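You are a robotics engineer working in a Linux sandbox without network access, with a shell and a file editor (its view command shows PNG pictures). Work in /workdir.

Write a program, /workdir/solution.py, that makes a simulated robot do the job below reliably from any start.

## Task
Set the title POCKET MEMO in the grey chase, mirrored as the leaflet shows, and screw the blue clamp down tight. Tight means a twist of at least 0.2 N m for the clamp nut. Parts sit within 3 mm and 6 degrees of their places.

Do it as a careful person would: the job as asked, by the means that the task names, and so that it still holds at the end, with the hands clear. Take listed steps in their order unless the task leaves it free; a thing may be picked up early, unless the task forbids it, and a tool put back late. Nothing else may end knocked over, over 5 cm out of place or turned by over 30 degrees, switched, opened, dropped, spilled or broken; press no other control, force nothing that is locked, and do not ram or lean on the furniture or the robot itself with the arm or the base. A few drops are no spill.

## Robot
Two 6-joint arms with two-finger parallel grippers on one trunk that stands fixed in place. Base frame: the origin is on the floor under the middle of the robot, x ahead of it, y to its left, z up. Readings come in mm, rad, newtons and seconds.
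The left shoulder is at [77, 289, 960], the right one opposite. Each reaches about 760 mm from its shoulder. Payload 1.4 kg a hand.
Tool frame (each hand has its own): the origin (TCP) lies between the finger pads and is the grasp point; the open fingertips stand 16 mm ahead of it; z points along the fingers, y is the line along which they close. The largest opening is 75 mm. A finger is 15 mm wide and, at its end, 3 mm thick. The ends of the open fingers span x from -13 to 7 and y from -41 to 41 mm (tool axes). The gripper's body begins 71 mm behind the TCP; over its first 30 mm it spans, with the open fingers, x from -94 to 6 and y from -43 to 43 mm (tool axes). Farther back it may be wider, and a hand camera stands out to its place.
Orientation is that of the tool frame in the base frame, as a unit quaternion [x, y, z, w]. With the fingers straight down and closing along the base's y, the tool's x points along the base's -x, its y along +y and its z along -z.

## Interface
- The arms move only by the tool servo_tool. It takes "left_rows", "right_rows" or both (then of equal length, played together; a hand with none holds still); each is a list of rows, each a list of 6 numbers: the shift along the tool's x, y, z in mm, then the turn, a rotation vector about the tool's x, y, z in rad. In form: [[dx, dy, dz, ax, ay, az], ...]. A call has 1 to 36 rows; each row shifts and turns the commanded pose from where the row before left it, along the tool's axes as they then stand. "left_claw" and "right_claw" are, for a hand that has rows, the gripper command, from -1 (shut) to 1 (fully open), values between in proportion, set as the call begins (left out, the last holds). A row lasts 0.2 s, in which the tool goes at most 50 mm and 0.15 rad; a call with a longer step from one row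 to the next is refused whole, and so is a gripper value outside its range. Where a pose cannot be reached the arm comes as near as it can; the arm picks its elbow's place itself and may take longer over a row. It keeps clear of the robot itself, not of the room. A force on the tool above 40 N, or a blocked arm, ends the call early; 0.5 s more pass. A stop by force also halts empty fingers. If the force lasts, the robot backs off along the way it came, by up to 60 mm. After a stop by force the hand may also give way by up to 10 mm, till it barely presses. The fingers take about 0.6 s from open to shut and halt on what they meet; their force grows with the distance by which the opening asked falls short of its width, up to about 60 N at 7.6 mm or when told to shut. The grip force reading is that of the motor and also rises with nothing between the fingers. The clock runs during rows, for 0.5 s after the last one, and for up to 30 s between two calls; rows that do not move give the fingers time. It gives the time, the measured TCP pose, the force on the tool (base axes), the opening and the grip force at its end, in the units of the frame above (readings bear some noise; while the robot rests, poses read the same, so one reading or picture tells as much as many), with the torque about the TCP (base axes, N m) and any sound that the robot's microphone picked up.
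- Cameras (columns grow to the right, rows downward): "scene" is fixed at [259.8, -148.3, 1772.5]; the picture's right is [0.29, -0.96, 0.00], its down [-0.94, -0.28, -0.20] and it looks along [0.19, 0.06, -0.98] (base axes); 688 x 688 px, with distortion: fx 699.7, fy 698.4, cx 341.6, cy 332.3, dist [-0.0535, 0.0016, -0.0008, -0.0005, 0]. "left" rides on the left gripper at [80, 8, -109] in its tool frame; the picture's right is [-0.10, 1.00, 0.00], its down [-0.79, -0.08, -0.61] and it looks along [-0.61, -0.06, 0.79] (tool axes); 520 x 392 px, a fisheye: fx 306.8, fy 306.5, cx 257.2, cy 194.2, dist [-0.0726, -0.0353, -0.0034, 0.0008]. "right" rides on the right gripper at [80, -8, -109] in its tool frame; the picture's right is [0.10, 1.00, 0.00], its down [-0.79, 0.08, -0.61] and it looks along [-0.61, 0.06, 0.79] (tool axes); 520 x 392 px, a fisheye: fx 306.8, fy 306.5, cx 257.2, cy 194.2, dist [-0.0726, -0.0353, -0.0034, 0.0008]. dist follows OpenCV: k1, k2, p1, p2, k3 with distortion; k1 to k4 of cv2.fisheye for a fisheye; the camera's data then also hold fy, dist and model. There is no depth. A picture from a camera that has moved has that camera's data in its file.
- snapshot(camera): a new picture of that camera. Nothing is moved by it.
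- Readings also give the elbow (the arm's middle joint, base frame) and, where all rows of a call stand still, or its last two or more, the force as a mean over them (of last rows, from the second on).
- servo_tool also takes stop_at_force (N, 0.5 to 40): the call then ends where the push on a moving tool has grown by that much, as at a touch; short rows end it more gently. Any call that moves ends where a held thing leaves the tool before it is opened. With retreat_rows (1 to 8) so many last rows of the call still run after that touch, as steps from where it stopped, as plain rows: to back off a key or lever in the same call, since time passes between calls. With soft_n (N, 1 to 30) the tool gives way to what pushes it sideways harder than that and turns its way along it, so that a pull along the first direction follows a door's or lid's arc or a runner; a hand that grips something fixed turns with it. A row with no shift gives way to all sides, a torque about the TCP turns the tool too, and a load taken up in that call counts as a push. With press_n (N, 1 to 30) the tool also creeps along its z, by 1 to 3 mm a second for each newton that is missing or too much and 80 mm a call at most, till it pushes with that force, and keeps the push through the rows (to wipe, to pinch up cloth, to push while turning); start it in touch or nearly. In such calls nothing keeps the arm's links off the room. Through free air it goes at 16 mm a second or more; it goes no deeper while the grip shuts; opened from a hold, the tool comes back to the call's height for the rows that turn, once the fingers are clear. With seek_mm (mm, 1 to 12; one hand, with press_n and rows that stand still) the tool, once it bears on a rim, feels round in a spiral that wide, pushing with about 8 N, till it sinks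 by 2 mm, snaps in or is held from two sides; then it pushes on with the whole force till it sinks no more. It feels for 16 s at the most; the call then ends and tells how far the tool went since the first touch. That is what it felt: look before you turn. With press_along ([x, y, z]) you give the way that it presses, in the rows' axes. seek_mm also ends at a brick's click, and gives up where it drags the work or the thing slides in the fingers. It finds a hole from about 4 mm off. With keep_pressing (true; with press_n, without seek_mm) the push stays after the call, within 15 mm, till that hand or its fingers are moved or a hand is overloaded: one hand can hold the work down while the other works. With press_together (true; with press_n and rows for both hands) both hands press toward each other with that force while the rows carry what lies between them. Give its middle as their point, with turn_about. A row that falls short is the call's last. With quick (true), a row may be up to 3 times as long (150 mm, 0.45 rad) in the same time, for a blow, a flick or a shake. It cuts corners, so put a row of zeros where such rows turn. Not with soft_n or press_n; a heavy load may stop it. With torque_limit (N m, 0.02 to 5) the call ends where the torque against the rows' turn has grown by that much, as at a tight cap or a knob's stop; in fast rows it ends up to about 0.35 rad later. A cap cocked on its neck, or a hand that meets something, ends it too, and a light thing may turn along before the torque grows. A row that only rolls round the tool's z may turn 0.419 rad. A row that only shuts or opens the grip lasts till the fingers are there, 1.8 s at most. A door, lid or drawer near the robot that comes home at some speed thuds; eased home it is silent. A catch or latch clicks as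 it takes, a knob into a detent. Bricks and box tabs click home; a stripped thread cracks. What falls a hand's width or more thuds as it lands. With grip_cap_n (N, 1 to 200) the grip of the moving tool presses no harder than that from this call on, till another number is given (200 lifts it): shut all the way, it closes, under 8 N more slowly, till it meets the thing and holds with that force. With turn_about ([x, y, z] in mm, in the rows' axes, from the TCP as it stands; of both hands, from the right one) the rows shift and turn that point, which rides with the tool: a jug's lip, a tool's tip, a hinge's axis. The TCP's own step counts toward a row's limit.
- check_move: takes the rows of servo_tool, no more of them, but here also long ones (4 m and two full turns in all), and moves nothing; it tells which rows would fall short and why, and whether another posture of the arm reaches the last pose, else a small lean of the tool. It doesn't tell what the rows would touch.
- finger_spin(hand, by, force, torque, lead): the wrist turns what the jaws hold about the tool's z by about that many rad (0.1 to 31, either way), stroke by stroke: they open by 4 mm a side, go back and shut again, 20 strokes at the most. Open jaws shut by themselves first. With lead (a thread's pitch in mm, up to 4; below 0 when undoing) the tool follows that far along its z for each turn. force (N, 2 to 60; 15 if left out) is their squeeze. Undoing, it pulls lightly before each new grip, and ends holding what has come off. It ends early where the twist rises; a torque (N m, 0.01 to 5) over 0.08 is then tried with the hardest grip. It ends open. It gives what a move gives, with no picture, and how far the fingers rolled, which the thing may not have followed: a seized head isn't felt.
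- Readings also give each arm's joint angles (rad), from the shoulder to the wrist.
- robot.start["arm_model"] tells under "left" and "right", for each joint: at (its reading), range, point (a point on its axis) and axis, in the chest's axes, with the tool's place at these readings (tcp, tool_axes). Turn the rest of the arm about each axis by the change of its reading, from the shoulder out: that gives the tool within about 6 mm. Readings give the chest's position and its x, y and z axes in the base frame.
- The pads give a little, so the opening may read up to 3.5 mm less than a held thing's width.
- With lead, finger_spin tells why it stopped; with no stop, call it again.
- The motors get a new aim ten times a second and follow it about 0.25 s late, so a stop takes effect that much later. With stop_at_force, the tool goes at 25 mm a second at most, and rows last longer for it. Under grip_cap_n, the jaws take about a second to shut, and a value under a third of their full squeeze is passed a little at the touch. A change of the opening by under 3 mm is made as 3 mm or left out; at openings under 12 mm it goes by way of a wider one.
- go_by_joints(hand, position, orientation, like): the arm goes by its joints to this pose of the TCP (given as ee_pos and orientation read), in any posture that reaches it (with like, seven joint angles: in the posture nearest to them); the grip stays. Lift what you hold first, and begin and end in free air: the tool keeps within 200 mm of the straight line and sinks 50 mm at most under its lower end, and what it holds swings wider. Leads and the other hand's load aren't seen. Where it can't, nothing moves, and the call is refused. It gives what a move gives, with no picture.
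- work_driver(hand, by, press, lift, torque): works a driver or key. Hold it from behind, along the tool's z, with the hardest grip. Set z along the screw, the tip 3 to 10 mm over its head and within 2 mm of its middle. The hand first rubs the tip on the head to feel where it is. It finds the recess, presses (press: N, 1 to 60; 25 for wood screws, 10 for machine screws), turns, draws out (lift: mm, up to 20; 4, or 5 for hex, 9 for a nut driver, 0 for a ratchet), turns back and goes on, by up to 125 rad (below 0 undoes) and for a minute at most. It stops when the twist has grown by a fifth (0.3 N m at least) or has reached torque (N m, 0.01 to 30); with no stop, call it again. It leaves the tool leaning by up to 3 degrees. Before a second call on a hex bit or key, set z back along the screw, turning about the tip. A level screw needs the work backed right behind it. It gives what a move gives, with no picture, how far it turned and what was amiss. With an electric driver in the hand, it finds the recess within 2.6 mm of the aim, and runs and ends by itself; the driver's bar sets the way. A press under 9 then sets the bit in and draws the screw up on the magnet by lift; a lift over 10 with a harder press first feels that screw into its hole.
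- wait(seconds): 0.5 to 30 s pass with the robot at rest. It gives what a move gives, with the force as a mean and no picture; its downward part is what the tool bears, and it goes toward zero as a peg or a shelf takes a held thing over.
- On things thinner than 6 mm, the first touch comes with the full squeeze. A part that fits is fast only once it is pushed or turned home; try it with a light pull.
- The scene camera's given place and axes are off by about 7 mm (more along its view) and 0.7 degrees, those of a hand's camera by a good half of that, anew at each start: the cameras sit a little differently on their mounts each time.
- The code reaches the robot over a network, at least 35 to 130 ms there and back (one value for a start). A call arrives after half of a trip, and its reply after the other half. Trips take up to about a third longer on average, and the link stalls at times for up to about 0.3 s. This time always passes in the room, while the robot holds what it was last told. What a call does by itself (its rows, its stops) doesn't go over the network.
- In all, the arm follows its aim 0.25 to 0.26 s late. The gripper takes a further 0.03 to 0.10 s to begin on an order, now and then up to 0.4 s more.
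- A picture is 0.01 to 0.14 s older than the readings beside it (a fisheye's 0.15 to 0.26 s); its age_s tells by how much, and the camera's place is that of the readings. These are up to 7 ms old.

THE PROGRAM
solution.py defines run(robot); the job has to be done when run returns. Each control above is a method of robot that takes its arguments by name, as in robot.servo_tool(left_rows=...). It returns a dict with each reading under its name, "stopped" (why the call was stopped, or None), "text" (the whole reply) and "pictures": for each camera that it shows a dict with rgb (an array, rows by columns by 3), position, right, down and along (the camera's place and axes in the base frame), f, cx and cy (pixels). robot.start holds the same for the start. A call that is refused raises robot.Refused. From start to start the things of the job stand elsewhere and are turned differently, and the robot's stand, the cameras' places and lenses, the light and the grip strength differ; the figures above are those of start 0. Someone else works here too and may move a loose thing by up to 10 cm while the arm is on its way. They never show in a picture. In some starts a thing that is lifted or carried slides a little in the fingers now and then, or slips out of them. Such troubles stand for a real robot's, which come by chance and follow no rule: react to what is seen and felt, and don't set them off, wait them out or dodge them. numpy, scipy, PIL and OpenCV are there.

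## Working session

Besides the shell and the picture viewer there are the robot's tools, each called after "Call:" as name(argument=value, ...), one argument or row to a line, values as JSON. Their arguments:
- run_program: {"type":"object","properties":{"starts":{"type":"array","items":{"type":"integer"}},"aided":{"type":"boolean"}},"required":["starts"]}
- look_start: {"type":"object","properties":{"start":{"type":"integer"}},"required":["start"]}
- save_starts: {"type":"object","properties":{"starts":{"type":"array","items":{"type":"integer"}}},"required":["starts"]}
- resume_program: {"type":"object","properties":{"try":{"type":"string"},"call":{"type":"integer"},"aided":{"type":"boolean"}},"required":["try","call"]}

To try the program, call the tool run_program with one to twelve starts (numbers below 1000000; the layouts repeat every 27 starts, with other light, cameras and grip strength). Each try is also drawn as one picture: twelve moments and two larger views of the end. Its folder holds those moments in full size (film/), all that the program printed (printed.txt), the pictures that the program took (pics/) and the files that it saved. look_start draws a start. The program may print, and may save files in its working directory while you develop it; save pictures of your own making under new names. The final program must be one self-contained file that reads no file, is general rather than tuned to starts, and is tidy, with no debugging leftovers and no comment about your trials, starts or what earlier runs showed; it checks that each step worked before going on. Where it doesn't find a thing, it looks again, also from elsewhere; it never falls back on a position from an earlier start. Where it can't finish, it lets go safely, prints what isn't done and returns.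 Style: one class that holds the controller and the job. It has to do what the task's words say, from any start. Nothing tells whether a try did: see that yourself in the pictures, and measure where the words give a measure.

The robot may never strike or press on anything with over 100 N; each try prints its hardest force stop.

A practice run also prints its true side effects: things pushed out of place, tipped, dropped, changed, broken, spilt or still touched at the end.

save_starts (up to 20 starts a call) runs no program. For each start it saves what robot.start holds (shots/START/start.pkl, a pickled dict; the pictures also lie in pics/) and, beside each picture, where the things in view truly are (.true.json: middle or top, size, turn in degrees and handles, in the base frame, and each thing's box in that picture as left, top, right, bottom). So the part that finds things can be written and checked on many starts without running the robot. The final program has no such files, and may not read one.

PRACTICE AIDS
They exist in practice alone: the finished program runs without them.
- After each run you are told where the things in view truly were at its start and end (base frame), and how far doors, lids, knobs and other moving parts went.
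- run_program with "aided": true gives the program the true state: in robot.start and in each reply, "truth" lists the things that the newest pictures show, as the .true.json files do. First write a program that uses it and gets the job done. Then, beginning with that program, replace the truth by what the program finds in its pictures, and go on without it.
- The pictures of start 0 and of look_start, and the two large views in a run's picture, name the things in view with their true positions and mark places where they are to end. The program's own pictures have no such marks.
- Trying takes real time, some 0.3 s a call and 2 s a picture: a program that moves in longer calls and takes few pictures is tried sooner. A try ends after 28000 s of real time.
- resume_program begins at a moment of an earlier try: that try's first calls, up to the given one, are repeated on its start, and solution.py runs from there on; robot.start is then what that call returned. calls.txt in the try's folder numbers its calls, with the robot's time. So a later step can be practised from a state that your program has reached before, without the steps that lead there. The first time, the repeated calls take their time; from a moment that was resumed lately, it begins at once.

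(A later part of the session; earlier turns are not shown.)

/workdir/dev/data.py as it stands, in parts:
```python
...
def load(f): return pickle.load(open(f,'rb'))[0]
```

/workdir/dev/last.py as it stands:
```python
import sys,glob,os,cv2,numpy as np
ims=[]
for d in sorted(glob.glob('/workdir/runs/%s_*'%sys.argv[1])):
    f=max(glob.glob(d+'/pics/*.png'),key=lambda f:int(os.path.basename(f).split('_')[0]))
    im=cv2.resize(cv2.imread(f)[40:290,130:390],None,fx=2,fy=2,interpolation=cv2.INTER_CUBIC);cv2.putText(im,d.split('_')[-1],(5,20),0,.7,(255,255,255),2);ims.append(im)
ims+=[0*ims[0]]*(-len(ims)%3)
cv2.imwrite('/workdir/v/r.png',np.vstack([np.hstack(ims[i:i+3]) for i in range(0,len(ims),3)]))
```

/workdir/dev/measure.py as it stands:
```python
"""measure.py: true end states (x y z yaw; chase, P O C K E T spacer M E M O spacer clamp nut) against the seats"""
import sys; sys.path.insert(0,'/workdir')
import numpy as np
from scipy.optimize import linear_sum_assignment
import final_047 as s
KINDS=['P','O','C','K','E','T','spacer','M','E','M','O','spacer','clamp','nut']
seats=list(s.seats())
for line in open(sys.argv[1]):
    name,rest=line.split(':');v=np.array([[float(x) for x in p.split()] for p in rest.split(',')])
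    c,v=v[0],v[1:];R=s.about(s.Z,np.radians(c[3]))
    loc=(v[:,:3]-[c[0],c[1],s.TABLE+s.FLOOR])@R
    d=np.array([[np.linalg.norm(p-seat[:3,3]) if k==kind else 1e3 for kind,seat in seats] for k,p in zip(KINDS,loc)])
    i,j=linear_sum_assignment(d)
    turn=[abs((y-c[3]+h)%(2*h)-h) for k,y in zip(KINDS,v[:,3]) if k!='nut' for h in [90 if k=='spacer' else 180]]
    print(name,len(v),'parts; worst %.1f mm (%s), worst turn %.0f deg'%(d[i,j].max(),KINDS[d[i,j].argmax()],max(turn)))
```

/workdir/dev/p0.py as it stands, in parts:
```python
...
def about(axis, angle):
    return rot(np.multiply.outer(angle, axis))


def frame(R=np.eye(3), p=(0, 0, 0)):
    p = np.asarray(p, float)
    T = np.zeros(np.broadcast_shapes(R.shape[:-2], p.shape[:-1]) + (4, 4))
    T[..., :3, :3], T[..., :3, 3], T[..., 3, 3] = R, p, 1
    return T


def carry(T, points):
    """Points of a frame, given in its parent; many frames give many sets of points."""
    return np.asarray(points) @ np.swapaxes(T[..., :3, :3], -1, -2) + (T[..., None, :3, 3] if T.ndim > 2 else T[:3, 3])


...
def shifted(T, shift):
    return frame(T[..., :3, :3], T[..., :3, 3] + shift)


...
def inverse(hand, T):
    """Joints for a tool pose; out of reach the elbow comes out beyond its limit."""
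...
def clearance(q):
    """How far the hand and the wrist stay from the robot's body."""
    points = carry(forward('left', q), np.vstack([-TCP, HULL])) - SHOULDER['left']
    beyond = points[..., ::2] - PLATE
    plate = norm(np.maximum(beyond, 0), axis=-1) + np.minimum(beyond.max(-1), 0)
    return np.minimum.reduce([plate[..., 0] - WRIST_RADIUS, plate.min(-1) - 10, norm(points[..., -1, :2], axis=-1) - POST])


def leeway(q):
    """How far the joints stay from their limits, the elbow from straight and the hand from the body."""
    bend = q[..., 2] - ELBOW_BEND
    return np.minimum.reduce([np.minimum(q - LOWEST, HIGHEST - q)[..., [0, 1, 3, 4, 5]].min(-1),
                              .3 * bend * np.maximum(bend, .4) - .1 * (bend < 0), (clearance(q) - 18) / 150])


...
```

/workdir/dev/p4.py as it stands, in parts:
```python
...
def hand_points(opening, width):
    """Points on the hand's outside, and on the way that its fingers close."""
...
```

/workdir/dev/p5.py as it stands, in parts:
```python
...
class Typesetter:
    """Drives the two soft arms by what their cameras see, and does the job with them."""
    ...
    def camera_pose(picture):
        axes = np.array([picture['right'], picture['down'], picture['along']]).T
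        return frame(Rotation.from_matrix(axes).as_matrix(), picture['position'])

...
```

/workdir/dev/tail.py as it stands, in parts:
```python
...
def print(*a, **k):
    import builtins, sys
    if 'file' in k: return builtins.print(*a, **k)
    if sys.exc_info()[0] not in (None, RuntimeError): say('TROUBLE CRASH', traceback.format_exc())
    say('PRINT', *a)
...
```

View /workdir/v/last.png

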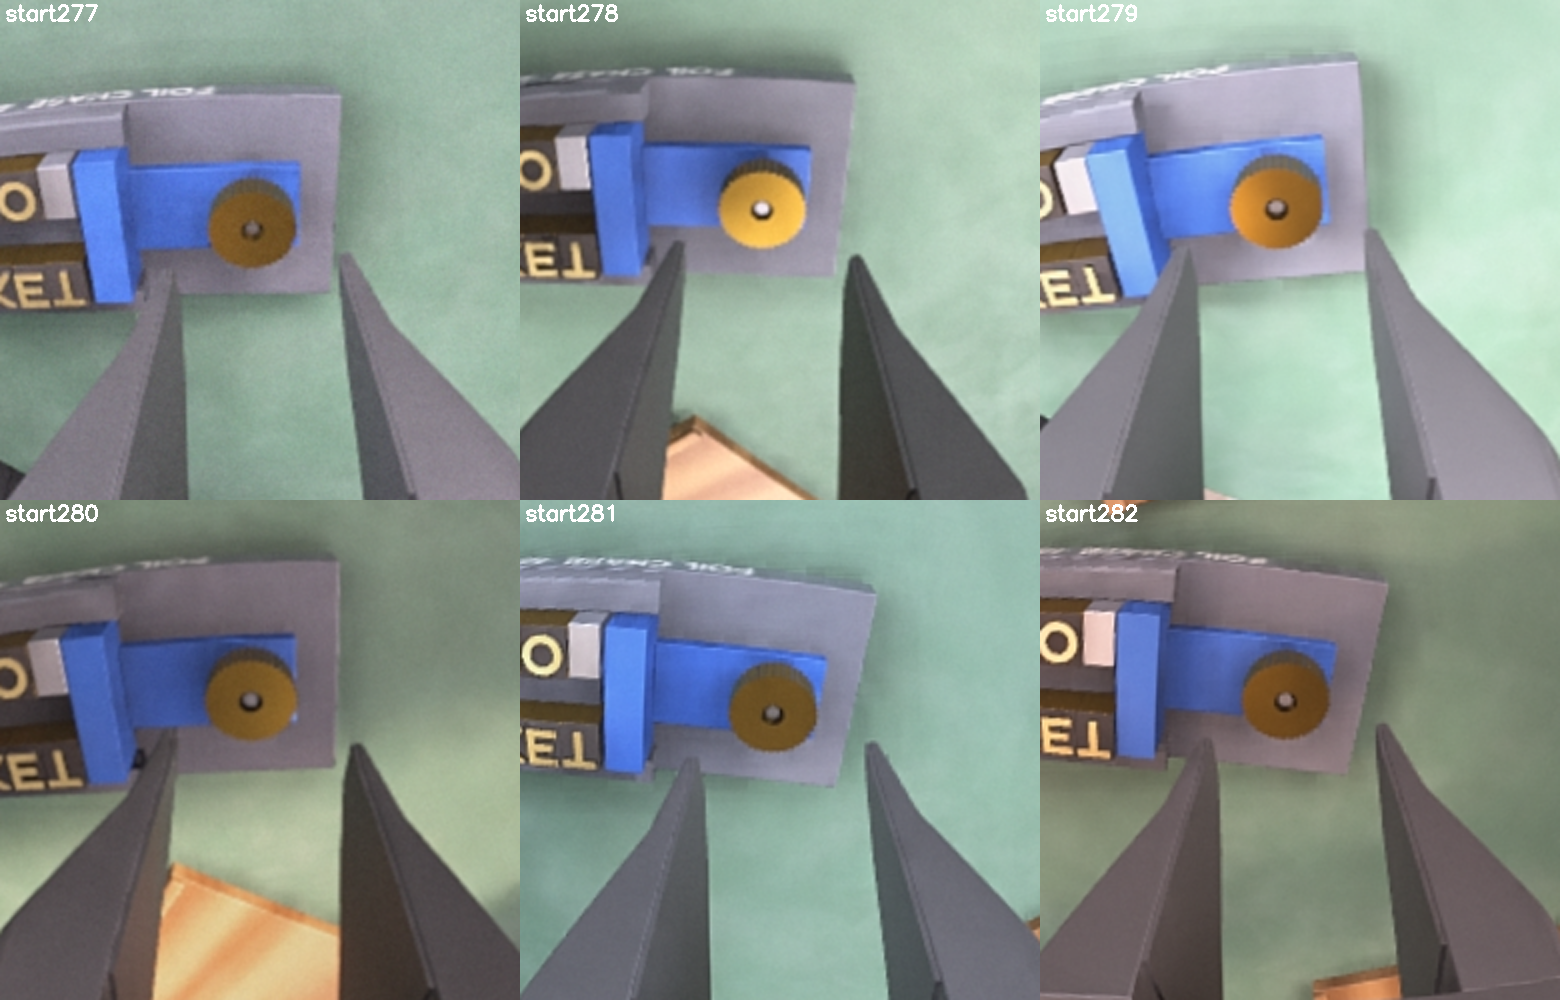

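View /workdir/v/r.png

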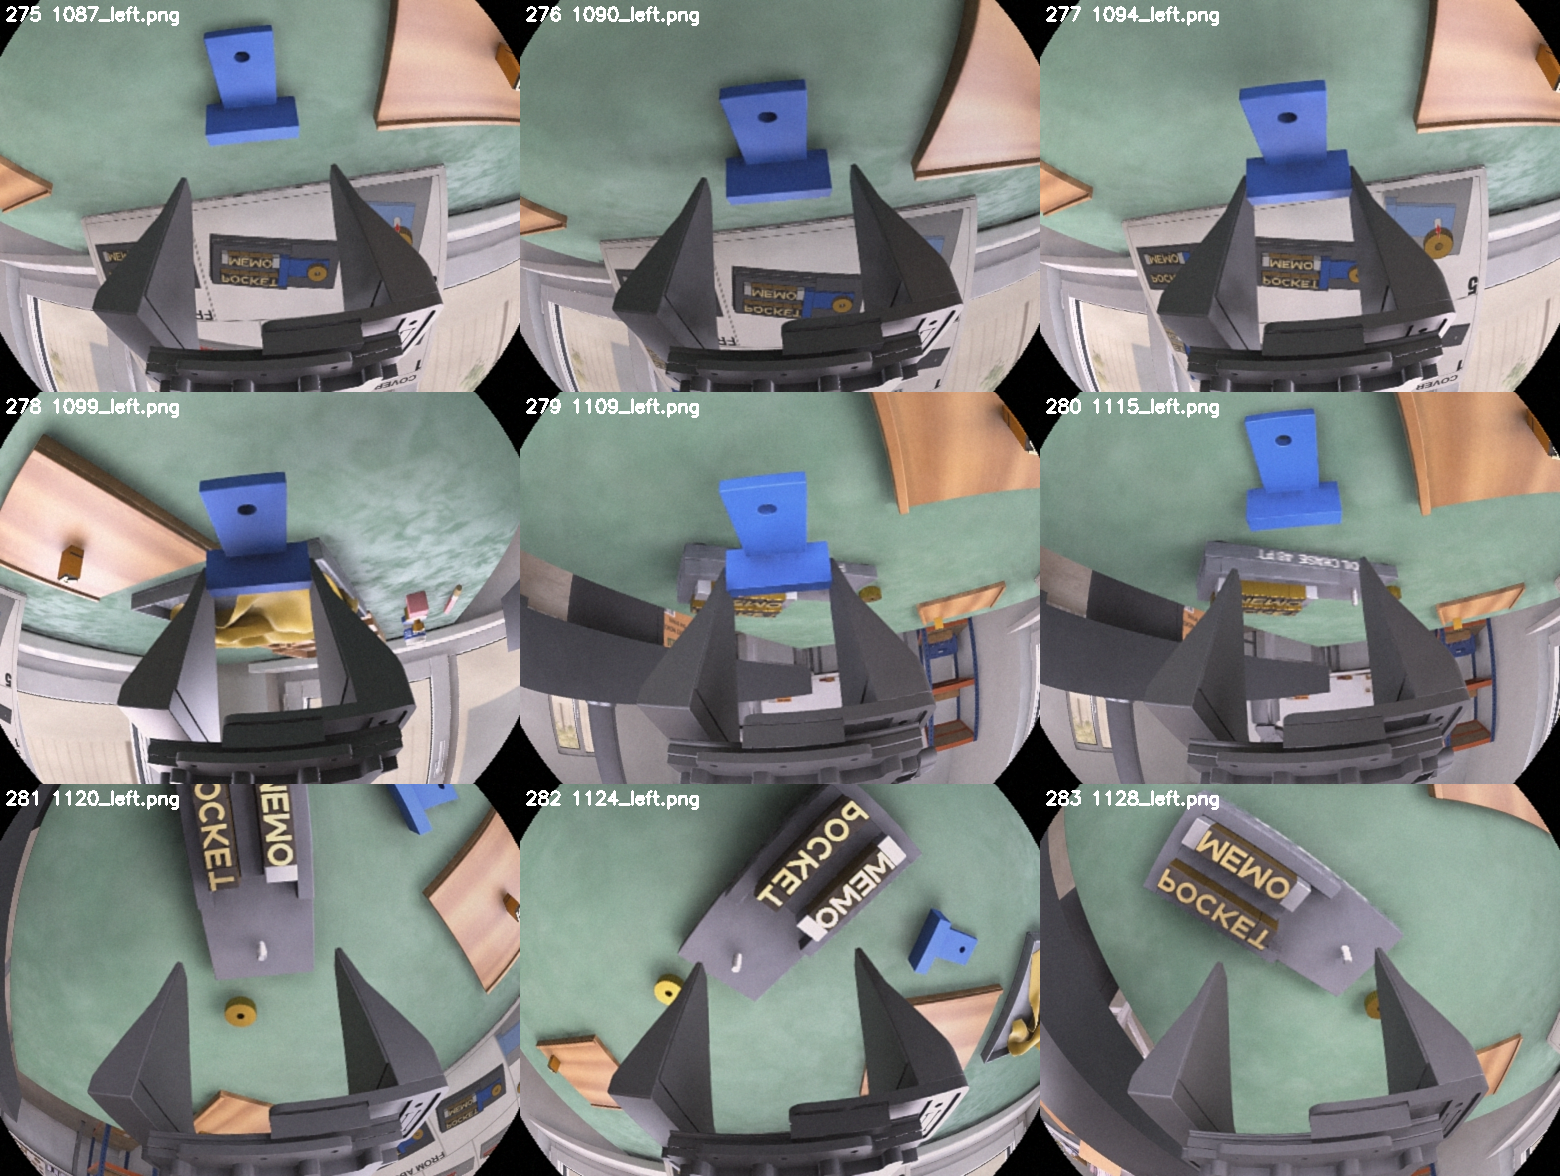

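```bash
cd /workdir/dev; ls ../runs/049_start277/pics | grep -E "^(1099|1094|1109)"; cat ../runs/049_start277/pics/1099_left.json | head -c 900; echo; python3 - <<'EOF'
import sys,json;sys.path.insert(0,'/workdir')
import numpy as np, final_047 as s
np.set_printoptions(precision=1,suppress=True)
j=json.load(open('/workdir/runs/049_start277/pics/1099_left.json'))
cam=s.Typesetter.camera_pose(j)
m=s.Typesetter.camera_pose(dict(position=[80,8,-109],right=[-.1,1,0],down=[-.79,-.08,-.61],along=[-.61,-.06,.79]))
tool=cam@np.linalg.inv(m)
print('tool',tool[:3,3],'z axis',tool[:3,2]*100,'camera',cam[:3,3])
q=s.inverse('left',tool);print('q',q*10,'clearance',s.clearance(q),'leeway',s.leeway(q))
low=s.shifted(tool,-39*s.Z);q=s.inverse('left',low);print('down: clearance',s.clearance(q),'leeway',s.leeway(q))
chase=s.frame(s.about(s.Z,np.radians(133)),[299,41,s.TABLE+s.FLOOR])
p=s.carry(low,s.hand_points(52,52));c=s.carry(np.linalg.inv(chase),p)
over=(abs(c[:,0])<95)&(abs(c[:,1])<48)
print('table',s.TABLE,'lowest',p[p[:,2].argmin()],'over the chase',over.sum(), c[over][np.argsort(c[over][:,2])[:6]] if over.any() else '')
EOF
sed -n 84,135p p0.py
```

```text
1094_left.json
1094_left.png
1099_left.json
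1099_left.png
1109_left.json
1109_left.png
{"position": [308.7, 105.0, 848.5], "right": [-0.8919, 0.4434, 0.0887], "down": [0.2367, 0.2905, 0.9271], "along": [0.3854, 0.8479, -0.364], "f": 306.8, "cx": 257.2, "cy": 194.2, "fy": 306.5, "dist": [-0.0726, -0.0353, -0.0034, 0.0008], "model": "fisheye", "age_s": 0.246}
tool [360.2 218.9 796.4] z axis [ 16.1  49.3 -85.5] camera [308.7 105.  848.5]
q [-4.2  4.3 21.   6.8  5.4 16.2] clearance 124.57910646123662 leeway 0.43386328409719965
down: clearance 124.57910646123662 leeway 0.43386328409719965
table 740.0 lowest [387.5 212.  739.9] over the chase 22 [[ 38.5 -45.2  32.2]
 [ 45.7 -41.8  32.5]
 [ 52.9 -38.3  32.8]
 [ 12.6 -47.8  45.8]
 [ 19.8 -44.3  46.1]
 [ 27.  -40.9  46.4]]
STIFFNESS = np.array([80, 80, 80, 10, 10, 10]) * 1e3    # N mm / rad
FRICTION = np.array([6, 22, 16, 10, 8, 10]) * 1e-3      # how far a joint trails its command
LAG = np.array([0, 0, 0, .45, .45, .45])                # rows by which the wrist follows later than the arm
PLAY = np.array([2.2, 0, 0, 0, 1.8, 2.8]) * 1e-3        # lost at each change of direction, unseen by the readings
SLACK = np.array([1.6, 1.5, 1.2, 2.7, 1.7, 2.2]) * 1e-3  # what remains unknown of a joint in any one posture
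FINGER = np.array([[5.5, 2.5, 16], [-8, 2.5, 16], [6.5, 7, -13], [-28, 7, -13], [6.5, 23, -51], [-62, 23, -51],
                   [6.5, 23, -70], [-94, 23, -70]])     # outer corners of a finger's cross sections
HULL = np.vstack([FINGER + 37.5 * Y, (FINGER + 37.5 * Y) * (1, -1, 1), [103, 0, -124], [80, 0, -107]])    # camera last
PLATE, POST = np.array([96, -98]), 95    # from a shoulder: front and top of the plate under it, and its own radius
WRIST_RADIUS = 24


def wrist_place(q):
    """The wrist from the shoulder, for the joints: swing, shoulder, elbow, wrist pitch, wrist yaw, roll."""
    angles = np.cumsum(q[..., 1:4], -1) - (0, ELBOW_BEND, 0)
    out, up = 20 + np.sin(angles) @ (UPPER_ARM, FOREARM, WRIST), np.cos(angles) @ (UPPER_ARM, FOREARM, WRIST)
    return np.stack([out * np.cos(q[..., 0]), out * np.sin(q[..., 0]), up], -1)


def forward(hand, q):
    R = about(Z, q[..., 0]) @ about(Y, q[..., 1:4].sum(-1) - pi) @ about(X, q[..., 4]) @ about(Z, q[..., 5]) @ DOWN
    return frame(R, SHOULDER[hand] + wrist_place(q) + R @ TCP)


def inverse(hand, T):
    """Joints for a tool pose; out of reach the elbow comes out beyond its limit."""
    R = T[..., :3, :3]
    wrist = T[..., :3, 3] - R @ TCP - SHOULDER[hand]
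    swing = heading(wrist)
    M = about(Z, -swing) @ R @ DOWN
    tilt = pi + np.arctan2(M[..., 0, 2], M[..., 2, 2])
    out = norm(wrist[..., :2], axis=-1) - 20 - WRIST * np.sin(tilt)
    up = wrist[..., 2] - WRIST * np.cos(tilt)
    cosine = (out ** 2 + up ** 2 - UPPER_ARM ** 2 - FOREARM ** 2) / (2 * UPPER_ARM * FOREARM)
    bend = np.arccos(np.clip(cosine, -1, 1))
    shoulder = np.arctan2(out, up) - np.arctan2(FOREARM * np.sin(bend), UPPER_ARM + FOREARM * np.cos(bend))
    elbow = bend + ELBOW_BEND - np.maximum(cosine - 1, 0)
    return np.stack([swing, shoulder, elbow, tilt - shoulder - elbow, -np.arcsin(np.clip(M[..., 1, 2], -1, 1)),
                     np.arctan2(M[..., 1, 0], M[..., 1, 1])], -1)


def clearance(q):
    """How far the hand and the wrist stay from the robot's body."""
    points = carry(forward('left', q), np.vstack([-TCP, HULL])) - SHOULDER['left']
    beyond = points[..., ::2] - PLATE
    plate = norm(np.maximum(beyond, 0), axis=-1) + np.minimum(beyond.max(-1), 0)
    return np.minimum.reduce([plate[..., 0] - WRIST_RADIUS, plate.min(-1) - 10, norm(points[..., -1, :2], axis=-1) - POST])


def leeway(q):
    """How far the joints stay from their limits, the elbow from straight and the hand from the body."""
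    bend = q[..., 2] - ELBOW_BEND
```

Call:
run_program(
  starts=[283,286,287,288,289],
)

```text
start 283: the program ran to its end; ended at 1455 s after 919 calls; force stops 0; side effects: none; picture: runs/050_start283/film.png
truly, at the start (base frame, mm): type chase middle [515.0, 76.0, 755.0], turned -90.0 degrees; letter p block middle [362.0, 129.0, 752.0], turned -35.0 degrees; letter o block middle [663.0, -43.0, 752.0], turned 168.0 degrees; letter c block middle [446.0, 180.0, 752.0], turned -53.0 degrees; letter k block middle [631.0, 253.0, 752.0], turned 159.0 degrees; letter e block middle [584.0, 105.0, 752.0], turned -24.0 degrees; letter t block middle [632.0, 144.0, 752.0], turned 173.0 degrees; type spacer middle [698.0, 275.0, 750.0], turned 47.0 degrees; letter m block middle [567.0, 262.0, 760.0], turned 145.0 degrees; letter e block middle [409.0, -222.0, 752.0], turned 7.0 degrees; letter m block middle [429.0, 94.0, 752.0], turned 72.0 degrees; letter o block middle [581.0, 143.0, 752.0], turned 99.0 degrees; type spacer middle [513.0, -237.0, 750.0], turned 96.0 degrees; line clamp middle [638.0, 32.0, 750.0], turned 132.0 degrees; clamp nut middle [368.0, -8.0, 746.0], turned -8.0 degrees; letter f block middle [497.0, -168.0, 760.0], turned -90.0 degrees
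truly, at the end (base frame, mm): type chase middle [333.0, -134.0, 755.0], turned -149.0 degrees; letter p block middle [285.0, -181.0, 766.0], turned -150.0 degrees; letter o block middle [315.0, -126.0, 766.0], turned -149.0 degrees; letter c block middle [308.0, -167.0, 766.0], turned -150.0 degrees; letter k block middle [319.0, -161.0, 766.0], turned -150.0 degrees; letter e block middle [291.0, -141.0, 766.0], turned -149.0 degrees; letter t block middle [340.0, -148.0, 766.0], turned -149.0 degrees; type spacer middle [325.0, -120.0, 764.0], turned 31.0 degrees; letter m block middle [302.0, -134.0, 766.0], turned -149.0 degrees; letter e block middle [330.0, -154.0, 766.0], turned -150.0 degrees; letter m block middle [279.0, -148.0, 766.0], turned -149.0 degrees; letter o block middle [296.0, -175.0, 766.0], turned -150.0 degrees; type spacer middle [268.0, -154.0, 764.0], turned -149.0 degrees; line clamp middle [365.0, -115.0, 764.0], turned -149.0 degrees; clamp nut middle [381.0, -106.0, 765.0], turned 56.0 degrees; paste cloth middle [500.0, 503.0, 760.0], its own corners [[434.0, 524.0, 745.0], [422.0, 409.0, 745.0], [529.0, 419.0, 746.0], [577.0, 539.0, 747.0]], 40% lying open
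The title is set and the clamp is tight.

start 286: the program ran to its end; ended at 1768 s after 1092 calls; force stops 0; side effects: none; picture: runs/050_start286/film.png
truly, at the start (base frame, mm): type chase middle [423.0, -14.0, 755.0], turned -7.0 degrees; letter p block middle [455.0, -360.0, 760.0], turned -122.0 degrees; letter o block middle [573.0, -240.0, 752.0], turned -113.0 degrees; letter c block middle [576.0, -323.0, 752.0], turned 38.0 degrees; letter k block middle [592.0, -42.0, 752.0], turned -178.0 degrees; letter e block middle [620.0, 83.0, 752.0], turned 76.0 degrees; letter t block middle [429.0, 196.0, 760.0], turned 99.0 degrees; type spacer middle [406.0, -233.0, 758.0], turned -53.0 degrees; letter m block middle [388.0, -96.0, 752.0], turned -51.0 degrees; letter e block middle [667.0, -207.0, 752.0], turned 19.0 degrees; letter m block middle [335.0, -157.0, 752.0], turned 105.0 degrees; letter o block middle [646.0, -1.0, 752.0], turned 153.0 degrees; type spacer middle [538.0, -14.0, 750.0], turned -169.0 degrees; line clamp middle [452.0, -133.0, 750.0], turned -63.0 degrees; clamp nut middle [524.0, -172.0, 746.0], turned 59.0 degrees; letter r block middle [471.0, 135.0, 760.0], turned -86.0 degrees
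truly, at the end (base frame, mm): type chase middle [316.0, 59.0, 755.0], turned 137.0 degrees; letter p block middle [257.0, 92.0, 766.0], turned 137.0 degrees; letter o block middle [267.0, 83.0, 766.0], turned 137.0 degrees; letter c block middle [277.0, 74.0, 766.0], turned 137.0 degrees; letter k block middle [287.0, 65.0, 766.0], turned 137.0 degrees; letter e block middle [296.0, 56.0, 766.0], turned 136.0 degrees; letter t block middle [304.0, 48.0, 766.0], turned 136.0 degrees; type spacer middle [278.0, 116.0, 764.0], turned -43.0 degrees; letter m block middle [307.0, 88.0, 766.0], turned 137.0 degrees; letter e block middle [297.0, 98.0, 766.0], turned 137.0 degrees; letter m block middle [287.0, 107.0, 766.0], turned 137.0 degrees; letter o block middle [319.0, 78.0, 766.0], turned 137.0 degrees; type spacer middle [327.0, 70.0, 764.0], turned 137.0 degrees; line clamp middle [344.0, 33.0, 764.0], turned 137.0 degrees; clamp nut middle [357.0, 21.0, 765.0], turned 100.0 degrees; eraser middle [270.0, 483.0, 754.0], turned -90.0 degrees
Looking again: the O is not where it was
Looking again: stopped in row 8 (right hand): the held thing left the tool; the commanded pose is now the measured one
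The title is set and the clamp is tight.

start 287: the program ran to its end; ended at 1907 s after 1216 calls; force stops 0; side effects: none; picture: runs/050_start287/film.png
truly, at the start (base frame, mm): type chase middle [427.0, 24.0, 755.0], turned 121.0 degrees; letter p block middle [654.0, -155.0, 752.0], turned 2.0 degrees; letter o block middle [539.0, -266.0, 752.0], turned -81.0 degrees; letter c block middle [544.0, -115.0, 760.0], turned -92.0 degrees; letter k block middle [608.0, 146.0, 752.0], turned -59.0 degrees; letter e block middle [438.0, -150.0, 760.0], turned 173.0 degrees; letter t block middle [324.0, -90.0, 752.0], turned -43.0 degrees; type spacer middle [275.0, 177.0, 750.0], turned -164.0 degrees; letter m block middle [596.0, 182.0, 752.0], turned 5.0 degrees; letter e block middle [305.0, 121.0, 752.0], turned -2.0 degrees; letter m block middle [505.0, -94.0, 760.0], turned -134.0 degrees; letter o block middle [551.0, 128.0, 747.0], turned 115.0 degrees; type spacer middle [352.0, -145.0, 750.0], turned 81.0 degrees; line clamp middle [581.0, 70.0, 750.0], turned 125.0 degrees; clamp nut middle [589.0, -259.0, 746.0], turned -45.0 degrees; letter f block middle [447.0, -218.0, 760.0], turned -90.0 degrees
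truly, at the end (base frame, mm): type chase middle [307.0, 32.0, 755.0], turned 144.0 degrees; letter p block middle [245.0, 57.0, 766.0], turned 144.0 degrees; letter o block middle [256.0, 50.0, 766.0], turned 144.0 degrees; letter c block middle [267.0, 42.0, 766.0], turned 144.0 degrees; letter k block middle [278.0, 34.0, 766.0], turned 144.0 degrees; letter e block middle [284.0, 68.0, 766.0], turned 144.0 degrees; letter t block middle [298.0, 19.0, 766.0], turned 143.0 degrees; type spacer middle [263.0, 84.0, 764.0], turned 144.0 degrees; letter m block middle [296.0, 60.0, 766.0], turned 144.0 degrees; letter e block middle [288.0, 27.0, 766.0], turned 144.0 degrees; letter m block middle [273.0, 76.0, 766.0], turned 144.0 degrees; letter o block middle [308.0, 51.0, 766.0], turned 144.0 degrees; type spacer middle [318.0, 44.0, 764.0], turned 145.0 degrees; line clamp middle [339.0, 9.0, 764.0], turned 143.0 degrees; clamp nut middle [353.0, -1.0, 765.0], turned 56.0 degrees; paste cloth middle [450.0, 453.0, 760.0], its own corners [[384.0, 474.0, 745.0], [372.0, 359.0, 745.0], [479.0, 369.0, 746.0], [527.0, 489.0, 747.0]], 40% lying open
Looking again: stopped in row 8 (left hand): the held thing left the tool; the commanded pose is now the measured one
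Looking again: stopped in row 7 (left hand): the held thing left the tool; the commanded pose is now the measured one
The title is set and the clamp is tight.

start 288: the program ran to its end; ended at 1189 s after 771 calls; force stops 0; side effects: none; picture: runs/050_start288/film.png
truly, at the start (base frame, mm): type chase middle [468.0, -81.0, 755.0], turned -94.0 degrees; letter p block middle [637.0, 51.0, 752.0], turned -103.0 degrees; letter o block middle [498.0, -418.0, 752.0], turned -38.0 degrees; letter c block middle [367.0, 17.0, 752.0], turned -11.0 degrees; letter k block middle [560.0, 22.0, 752.0], turned 49.0 degrees; letter e block middle [370.0, -101.0, 752.0], turned 175.0 degrees; letter t block middle [376.0, 116.0, 752.0], turned 151.0 degrees; type spacer middle [514.0, -251.0, 758.0], turned 0.0 degrees; letter m block middle [316.0, 110.0, 752.0], turned 140.0 degrees; letter e block middle [399.0, -174.0, 752.0], turned -153.0 degrees; letter m block middle [344.0, -251.0, 752.0], turned 177.0 degrees; letter o block middle [389.0, -20.0, 752.0], turned 159.0 degrees; type spacer middle [324.0, -362.0, 750.0], turned -110.0 degrees; line clamp middle [580.0, -97.0, 750.0], turned -11.0 degrees; clamp nut middle [464.0, -256.0, 754.0], turned 176.0 degrees; eraser middle [270.0, 483.0, 754.0], turned -90.0 degrees
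truly, at the end (base frame, mm): type chase middle [380.0, -108.0, 755.0], turned -149.0 degrees; letter p block middle [332.0, -155.0, 766.0], turned -149.0 degrees; letter o block middle [362.0, -100.0, 766.0], turned -150.0 degrees; letter c block middle [355.0, -141.0, 766.0], turned -149.0 degrees; letter k block middle [366.0, -134.0, 766.0], turned -149.0 degrees; letter e block middle [377.0, -128.0, 766.0], turned -150.0 degrees; letter t block middle [387.0, -122.0, 766.0], turned -150.0 degrees; type spacer middle [372.0, -94.0, 764.0], turned 30.0 degrees; letter m block middle [349.0, -108.0, 766.0], turned -150.0 degrees; letter e block middle [337.0, -115.0, 766.0], turned -149.0 degrees; letter m block middle [326.0, -122.0, 766.0], turned -149.0 degrees; letter o block middle [343.0, -148.0, 766.0], turned -149.0 degrees; type spacer middle [315.0, -128.0, 764.0], turned -149.0 degrees; line clamp middle [413.0, -88.0, 764.0], turned -149.0 degrees; clamp nut middle [428.0, -79.0, 765.0], turned -167.0 degrees; eraser middle [270.0, 483.0, 754.0], turned -90.0 degrees
The title is set and the clamp is tight.

start 289: the program ran to its end; ended at 1399 s after 900 calls; force stops 0; side effects: none; picture: runs/050_start289/film.png
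truly, at the start (base frame, mm): type chase middle [378.0, 57.0, 755.0], turned 138.0 degrees; letter p block middle [476.0, -63.0, 752.0], turned -131.0 degrees; letter o block middle [518.0, -221.0, 760.0], turned -112.0 degrees; letter c block middle [508.0, -23.0, 752.0], turned 62.0 degrees; letter k block middle [529.0, 238.0, 760.0], turned 87.0 degrees; letter e block middle [487.0, 126.0, 752.0], turned -175.0 degrees; letter t block middle [642.0, -22.0, 752.0], turned -26.0 degrees; type spacer middle [361.0, 224.0, 750.0], turned 8.0 degrees; letter m block middle [634.0, 162.0, 752.0], turned -8.0 degrees; letter e block middle [326.0, -71.0, 752.0], turned 118.0 degrees; letter m block middle [347.0, -163.0, 752.0], turned 55.0 degrees; letter o block middle [489.0, 34.0, 752.0], turned -74.0 degrees; type spacer middle [502.0, 78.0, 750.0], turned -76.0 degrees; line clamp middle [580.0, 63.0, 750.0], turned -53.0 degrees; clamp nut middle [594.0, -30.0, 746.0], turned 106.0 degrees; letter f block middle [424.0, -228.0, 760.0], turned -88.0 degrees
truly, at the end (base frame, mm): type chase middle [378.0, 57.0, 755.0], turned 138.0 degrees; letter p block middle [319.0, 88.0, 766.0], turned 138.0 degrees; letter o block middle [329.0, 80.0, 766.0], turned 138.0 degrees; letter c block middle [339.0, 71.0, 766.0], turned 138.0 degrees; letter k block middle [349.0, 62.0, 766.0], turned 138.0 degrees; letter e block middle [359.0, 95.0, 766.0], turned 138.0 degrees; letter t block middle [367.0, 45.0, 766.0], turned 137.0 degrees; type spacer middle [340.0, 113.0, 764.0], turned -42.0 degrees; letter m block middle [369.0, 86.0, 766.0], turned 138.0 degrees; letter e block middle [358.0, 54.0, 766.0], turned 138.0 degrees; letter m block middle [349.0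, 104.0, 766.0], turned 138.0 degrees; letter o block middle [380.0, 76.0, 766.0], turned 138.0 degrees; type spacer middle [389.0, 68.0, 764.0], turned -42.0 degrees; line clamp middle [407.0, 31.0, 764.0], turned 138.0 degrees; clamp nut middle [420.0, 19.0, 765.0], turned -44.0 degrees; paste cloth middle [450.0, 453.0, 760.0], its own corners [[384.0, 474.0, 745.0], [372.0, 359.0, 745.0], [479.0, 369.0, 746.0], [527.0, 489.0, 747.0]], 40% lying open
Looking again: the C is not where it was
The title is set and the clamp is tight.
```

```bash
cd /workdir; cmp solution.py final_047.py && echo same
```

```text
same
```

Call:
run_program(
  starts=[290,291,292,293],
)

```text
start 290: the program ran to its end; ended at 1517 s after 987 calls; force stops 0; side effects: none; picture: runs/051_start290/film.png
truly, at the start (base frame, mm): type chase middle [488.0, -82.0, 755.0], turned -7.0 degrees; letter p block middle [263.0, -147.0, 752.0], turned 11.0 degrees; letter o block middle [531.0, 158.0, 760.0], turned 19.0 degrees; letter c block middle [640.0, -202.0, 752.0], turned -11.0 degrees; letter k block middle [358.0, 195.0, 752.0], turned -2.0 degrees; letter e block middle [432.0, -9.0, 752.0], turned 6.0 degrees; letter t block middle [480.0, 148.0, 760.0], turned -154.0 degrees; type spacer middle [586.0, 71.0, 750.0], turned -168.0 degrees; letter m block middle [496.0, -5.0, 752.0], turned -105.0 degrees; letter e block middle [276.0, -43.0, 752.0], turned -40.0 degrees; letter m block middle [396.0, -368.0, 752.0], turned -100.0 degrees; letter o block middle [623.0, 66.0, 752.0], turned 43.0 degrees; type spacer middle [535.0, -319.0, 750.0], turned 39.0 degrees; line clamp middle [512.0, 53.0, 750.0], turned -171.0 degrees; clamp nut middle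 [619.0, -20.0, 746.0], turned 25.0 degrees; eraser middle [270.0, 533.0, 754.0], turned -90.0 degrees
truly, at the end (base frame, mm): type chase middle [327.0, 51.0, 755.0], turned 137.0 degrees; letter p block middle [269.0, 83.0, 766.0], turned 137.0 degrees; letter o block middle [278.0, 75.0, 766.0], turned 137.0 degrees; letter c block middle [288.0, 65.0, 766.0], turned 137.0 degrees; letter k block middle [298.0, 57.0, 766.0], turned 137.0 degrees; letter e block middle [308.0, 90.0, 766.0], turned 137.0 degrees; letter t block middle [316.0, 40.0, 766.0], turned 137.0 degrees; type spacer middle [338.0, 62.0, 764.0], turned 136.0 degrees; letter m block middle [298.0, 99.0, 766.0], turned 137.0 degrees; letter e block middle [307.0, 48.0, 766.0], turned 137.0 degrees; letter m block middle [319.0, 80.0, 766.0], turned 137.0 degrees; letter o block middle [330.0, 70.0, 766.0], turned 137.0 degrees; type spacer middle [289.0, 107.0, 764.0], turned -43.0 degrees; line clamp middle [355.0, 25.0, 764.0], turned 138.0 degrees; clamp nut middle [368.0, 13.0, 765.0], turned -12.0 degrees; paste cloth middle [450.0, 403.0, 760.0], its own corners [[384.0, 424.0, 745.0], [372.0, 309.0, 745.0], [479.0, 319.0, 746.0], [527.0, 439.0, 747.0]], 40% lying open
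Looking again: the C is not where it was
The title is set and the clamp is tight.

start 291: the program ran to its end; ended at 1300 s after 816 calls; force stops 0; side effects: none; picture: runs/051_start291/film.png
truly, at the start (base frame, mm): type chase middle [465.0, 26.0, 755.0], turned -90.0 degrees; letter p block middle [525.0, -81.0, 752.0], turned -162.0 degrees; letter o block middle [652.0, -93.0, 752.0], turned 35.0 degrees; letter c block middle [340.0, -100.0, 752.0], turned 115.0 degrees; letter k block middle [640.0, 214.0, 752.0], turned -46.0 degrees; letter e block middle [547.0, 18.0, 752.0], turned 67.0 degrees; letter t block middle [360.0, 152.0, 752.0], turned -92.0 degrees; type spacer middle [366.0, -54.0, 750.0], turned 63.0 degrees; letter m block middle [597.0, -48.0, 752.0], turned 104.0 degrees; letter e block middle [463.0, -292.0, 752.0], turned 129.0 degrees; letter m block middle [387.0, 8.0, 752.0], turned 73.0 degrees; letter o block middle [654.0, 46.0, 752.0], turned 134.0 degrees; type spacer middle [504.0, -276.0, 750.0], turned -94.0 degrees; line clamp middle [570.0, 85.0, 750.0], turned 42.0 degrees; clamp nut middle [335.0, 33.0, 746.0], turned 22.0 degrees; letter f block middle [447.0, -218.0, 760.0], turned -90.0 degrees
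truly, at the end (base frame, mm): type chase middle [301.0, -11.0, 755.0], turned -118.0 degrees; letter p block middle [284.0, -75.0, 766.0], turned -118.0 degrees; letter o block middle [291.0, -64.0, 766.0], turned -118.0 degrees; letter c block middle [296.0, -52.0, 766.0], turned -118.0 degrees; letter k block middle [303.0, -40.0, 766.0], turned -118.0 degrees; letter e block middle [268.0, -39.0, 766.0], turned -118.0 degrees; letter t block middle [315.0, -19.0, 766.0], turned -118.0 degrees; type spacer middle [256.0, -62.0, 764.0], turned 62.0 degrees; letter m block middle [275.0, -26.0, 766.0], turned -118.0 degrees; letter e block middle [309.0, -29.0, 766.0], turned -118.0 degrees; letter m block middle [262.0, -51.0, 766.0], turned -118.0 degrees; letter o block middle [282.0, -13.0, 766.0], turned -118.0 degrees; type spacer middle [287.0, -3.0, 764.0], turned 62.0 degrees; line clamp middle [319.0, 24.0, 764.0], turned -118.0 degrees; clamp nut middle [327.0, 39.0, 765.0], turned 124.0 degrees; paste cloth middle [450.0, 453.0, 760.0], its own corners [[384.0, 474.0, 745.0], [372.0, 359.0, 745.0], [479.0, 369.0, 746.0], [527.0, 489.0, 747.0]], 40% lying open
The title is set and the clamp is tight.

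start 292: the program ran to its end; ended at 1358 s after 879 calls; force stops 0; side effects: none; picture: runs/051_start292/film.png
truly, at the start (base frame, mm): type chase middle [457.0, 86.0, 755.0], turned -89.0 degrees; letter p block middle [311.0, -206.0, 748.0], turned 27.0 degrees; letter o block middle [368.0, 125.0, 752.0], turned 92.0 degrees; letter c block middle [450.0, -184.0, 760.0], turned 95.0 degrees; letter k block middle [447.0, 270.0, 760.0], turned -14.0 degrees; letter e block middle [556.0, 58.0, 752.0], turned 1.0 degrees; letter t block middle [379.0, 320.0, 752.0], turned 75.0 degrees; type spacer middle [619.0, 90.0, 750.0], turned -128.0 degrees; letter m block middle [371.0, 164.0, 752.0], turned 136.0 degrees; letter e block middle [423.0, -86.0, 760.0], turned -8.0 degrees; letter m block middle [380.0, -169.0, 760.0], turned -98.0 degrees; letter o block middle [612.0, 312.0, 752.0], turned -160.0 degrees; type spacer middle [347.0, 18.0, 750.0], turned -24.0 degrees; line clamp middle [543.0, 135.0, 750.0], turned -102.0 degrees; clamp nut middle [537.0, -252.0, 746.0], turned 78.0 degrees; type board middle [387.0, -148.0, 746.0], turned -70.0 degrees
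truly, at the end (base frame, mm): type chase middle [307.0, 35.0, 755.0], turned 144.0 degrees; letter p block middle [245.0, 60.0, 766.0], turned 144.0 degrees; letter o block middle [255.0, 52.0, 766.0], turned 144.0 degrees; letter c block middle [266.0, 45.0, 766.0], turned 144.0 degrees; letter k block middle [277.0, 37.0, 766.0], turned 144.0 degrees; letter e block middle [284.0, 71.0, 766.0], turned 144.0 degrees; letter t block middle [297.0, 23.0, 766.0], turned 144.0 degrees; type spacer middle [317.0, 47.0, 764.0], turned 145.0 degrees; letter m block middle [272.0, 79.0, 766.0], turned 144.0 degrees; letter e block middle [287.0, 29.0, 766.0], turned 144.0 degrees; letter m block middle [295.0, 63.0, 766.0], turned 144.0 degrees; letter o block middle [307.0, 54.0, 766.0], turned 144.0 degrees; type spacer middle [262.0, 86.0, 764.0], turned 144.0 degrees; line clamp middle [338.0, 13.0, 764.0], turned 144.0 degrees; clamp nut middle [353.0, 2.0, 765.0], turned 29.0 degrees; paste cloth middle [450.0, 503.0, 760.0], its own corners [[384.0, 524.0, 745.0], [372.0, 409.0, 745.0], [479.0, 419.0, 746.0], [527.0, 539.0, 747.0]], 40% lying open
The title is set and the clamp is tight.

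start 293: the program ran to its end; ended at 1314 s after 822 calls; force stops 0; side effects: none; picture: runs/051_start293/film.png
truly, at the start (base frame, mm): type chase middle [343.0, 96.0, 755.0], turned 178.0 degrees; letter p block middle [473.0, -309.0, 752.0], turned 107.0 degrees; letter o block middle [622.0, 120.0, 752.0], turned 110.0 degrees; letter c block middle [431.0, 16.0, 752.0], turned -146.0 degrees; letter k block middle [635.0, 179.0, 752.0], turned -2.0 degrees; letter e block middle [484.0, 43.0, 752.0], turned 47.0 degrees; letter t block middle [510.0, 0.0, 752.0], turned 6.0 degrees; type spacer middle [482.0, 89.0, 750.0], turned -58.0 degrees; letter m block middle [432.0, 279.0, 760.0], turned -165.0 degrees; letter e block middle [299.0, 186.0, 752.0], turned 132.0 degrees; letter m block middle [526.0, 37.0, 752.0], turned 156.0 degrees; letter o block middle [442.0, 177.0, 760.0], turned -58.0 degrees; type spacer middle [601.0, 53.0, 750.0], turned -34.0 degrees; line clamp middle [625.0, -87.0, 750.0], turned 74.0 degrees; clamp nut middle [520.0, 95.0, 746.0], turned 90.0 degrees; letter r block middle [495.0, 230.0, 760.0], turned -90.0 degrees
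truly, at the end (base frame, mm): type chase middle [343.0, 96.0, 755.0], turned 178.0 degrees; letter p block middle [277.0, 83.0, 766.0], turned 178.0 degrees; letter o block middle [333.0, 112.0, 766.0], turned 178.0 degrees; letter c block middle [304.0, 81.0, 766.0], turned 178.0 degrees; letter k block middle [317.0, 81.0, 766.0], turned 178.0 degrees; letter e block middle [304.0, 113.0, 766.0], turned 178.0 degrees; letter t block middle [342.0, 80.0, 766.0], turned 178.0 degrees; type spacer middle [277.0, 114.0, 764.0], turned 178.0 degrees; letter m block middle [290.0, 114.0, 766.0], turned 178.0 degrees; letter e block middle [330.0, 80.0, 766.0], turned 178.0 degrees; letter m block middle [318.0, 112.0, 766.0], turned 178.0 degrees; letter o block middle [290.0, 82.0, 766.0], turned 178.0 degrees; type spacer middle [344.0, 112.0, 764.0], turned -2.0 degrees; line clamp middle [381.0, 94.0, 764.0], turned 178.0 degrees; clamp nut middle [399.0, 94.0, 765.0], turned -148.0 degrees; paste cloth middle [450.0, 453.0, 760.0], its own corners [[384.0, 474.0, 745.0], [372.0, 359.0, 745.0], [479.0, 369.0, 746.0], [527.0, 489.0, 747.0]], 40% lying open
The title is set and the clamp is tight.
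```

```bash
cd /workdir; cmp solution.py final_047.py && echo same
```

```text
same
```

```bash
cd /workdir/dev; cat > ends3.txt <<'EOF'
283: 333 -134 755 -149,285 -181 766 -150,315 -126 766 -149,308 -167 766 -150,319 -161 766 -150,291 -141 766 -149,340 -148 766 -149,325 -120 764 31,302 -134 766 -149,330 -154 766 -150,279 -148 766 -149,296 -175 766 -150,268 -154 764 -149,365 -115 764 -149,381 -106 765 56
286: 316 59 755 137,257 92 766 137,267 83 766 137,277 74 766 137,287 65 766 137,296 56 766 136,304 48 766 136,278 116 764 -43,307 88 766 137,297 98 766 137,287 107 766 137,319 78 766 137,327 70 764 137,344 33 764 137,357 21 765 100
287: 307 32 755 144,245 57 766 144,256 50 766 144,267 42 766 144,278 34 766 144,284 68 766 144,298 19 766 143,263 84 764 144,296 60 766 144,288 27 766 144,273 76 766 144,308 51 766 144,318 44 764 145,339 9 764 143,353 -1 765 56
288: 380 -108 755 -149,332 -155 766 -149,362 -100 766 -150,355 -141 766 -149,366 -134 766 -149,377 -128 766 -150,387 -122 766 -150,372 -94 764 30,349 -108 766 -150,337 -115 766 -149,326 -122 766 -149,343 -148 766 -149,315 -128 764 -149,413 -88 764 -149,428 -79 765 -167
289: 378 57 755 138,319 88 766 138,329 80 766 138,339 71 766 138,349 62 766 138,359 95 766 138,367 45 766 137,340 113 764 -42,369 86 766 138,358 54 766 138,349 104 766 138,380 76 766 138,389 68 764 -42,407 31 764 138,420 19 765 -44
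290: 327 51 755 137,269 83 766 137,278 75 766 137,288 65 766 137,298 57 766 137,308 90 766 137,316 40 766 137,338 62 764 136,298 99 766 137,307 48 766 137,319 80 766 137,330 70 766 137,289 107 764 -43,355 25 764 138,368 13 765 -12
291: 301 -11 755 -118,284 -75 766 -118,291 -64 766 -118,296 -52 766 -118,303 -40 766 -118,268 -39 766 -118,315 -19 766 -118,256 -62 764 62,275 -26 766 -118,309 -29 766 -118,262 -51 766 -118,282 -13 766 -118,287 -3 764 62,319 24 764 -118,327 39 765 124
292: 307 35 755 144,245 60 766 144,255 52 766 144,266 45 766 144,277 37 766 144,284 71 766 144,297 23 766 144,317 47 764 145,272 79 766 144,287 29 766 144,295 63 766 144,307 54 766 144,262 86 764 144,338 13 764 144,353 2 765 29
293: 343 96 755 178,277 83 766 178,333 112 766 178,304 81 766 178,317 81 766 178,304 113 766 178,342 80 766 178,277 114 764 178,290 114 766 178,330 80 766 178,318 112 766 178,290 82 766 178,344 112 764 -2,381 94 764 178,399 94 765 -148
EOF
python3 measure.py ends3.txt; python3 last.py '05[01]'
cd ../runs; P=$(ls 04[789]_*/printed.txt 05[01]_*/printed.txt); echo tries $(echo $P | wc -w)
echo done $(grep -l "The title is set" $P | wc -l)
echo drops $(cat $P | grep -cE "left the tool|slipped out") in $(grep -lE "left the tool|slipped out" $P | wc -l)
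echo relooks in $(grep -l "Looking again" $P | wc -l)
cat $P | sed -E 's/stopped in row [0-9]+ \([a-z]+ hand\): //; s/;.*//' | sort | uniq -c | sort -rn
for d in 04[789]_* 05[01]_*; do cmp -s $d/solution.py ../solution.py || echo differs $d; done
cd ..; grep -nE "^(import|from|class) " solution.py; grep -nE "\bopen\(|pickle|truth|imwrite|np\.load" solution.py
```

```text
283 14 parts; worst 1.3 mm (clamp), worst turn 1 deg
286 14 parts; worst 0.9 mm (M), worst turn 1 deg
287 14 parts; worst 1.5 mm (T), worst turn 1 deg
288 14 parts; worst 0.9 mm (K), worst turn 1 deg
289 14 parts; worst 1.2 mm (M), worst turn 1 deg
290 14 parts; worst 1.1 mm (P), worst turn 1 deg
291 14 parts; worst 1.1 mm (K), worst turn 0 deg
292 14 parts; worst 1.1 mm (O), worst turn 1 deg
293 14 parts; worst 1.1 mm (E), worst turn 0 deg
tries 27
done 27
drops 17 in 9
relooks in 16
     27 The title is set and the clamp is tight.
     16 Looking again: the held thing left the tool
      7 Looking again: the block is not where it was
      4 Looking again: the C is not where it was
      2 Looking again: the spacer is not where it was
      2 Looking again: the fingers have missed the nut
      2 Looking again: the O is not where it was
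      1 Looking again: the spacer stands on something
      1 Looking again: the spacer is not in its seat
      1 Looking again: the hand doesn't get to the block
      1 Looking again: the force on the tool passed its limit at 40 N (the readings are from after the stop)
      1 Looking again: the clamp is not where it was
      1 Looking again: the chase is not where it was
      1 Looking again: the P is not where it was
      1 Looking again: the K has slipped out of the fingers
5:from contextlib import contextmanager, suppress
6:from itertools import product
7:from types import SimpleNamespace as Record
9:import cv2
10:import numpy as np
11:from numpy import pi, radians
12:from numpy.linalg import inv, norm
13:from scipy import ndimage
14:from scipy.spatial.transform import Rotation
1434:class Typesetter:
```

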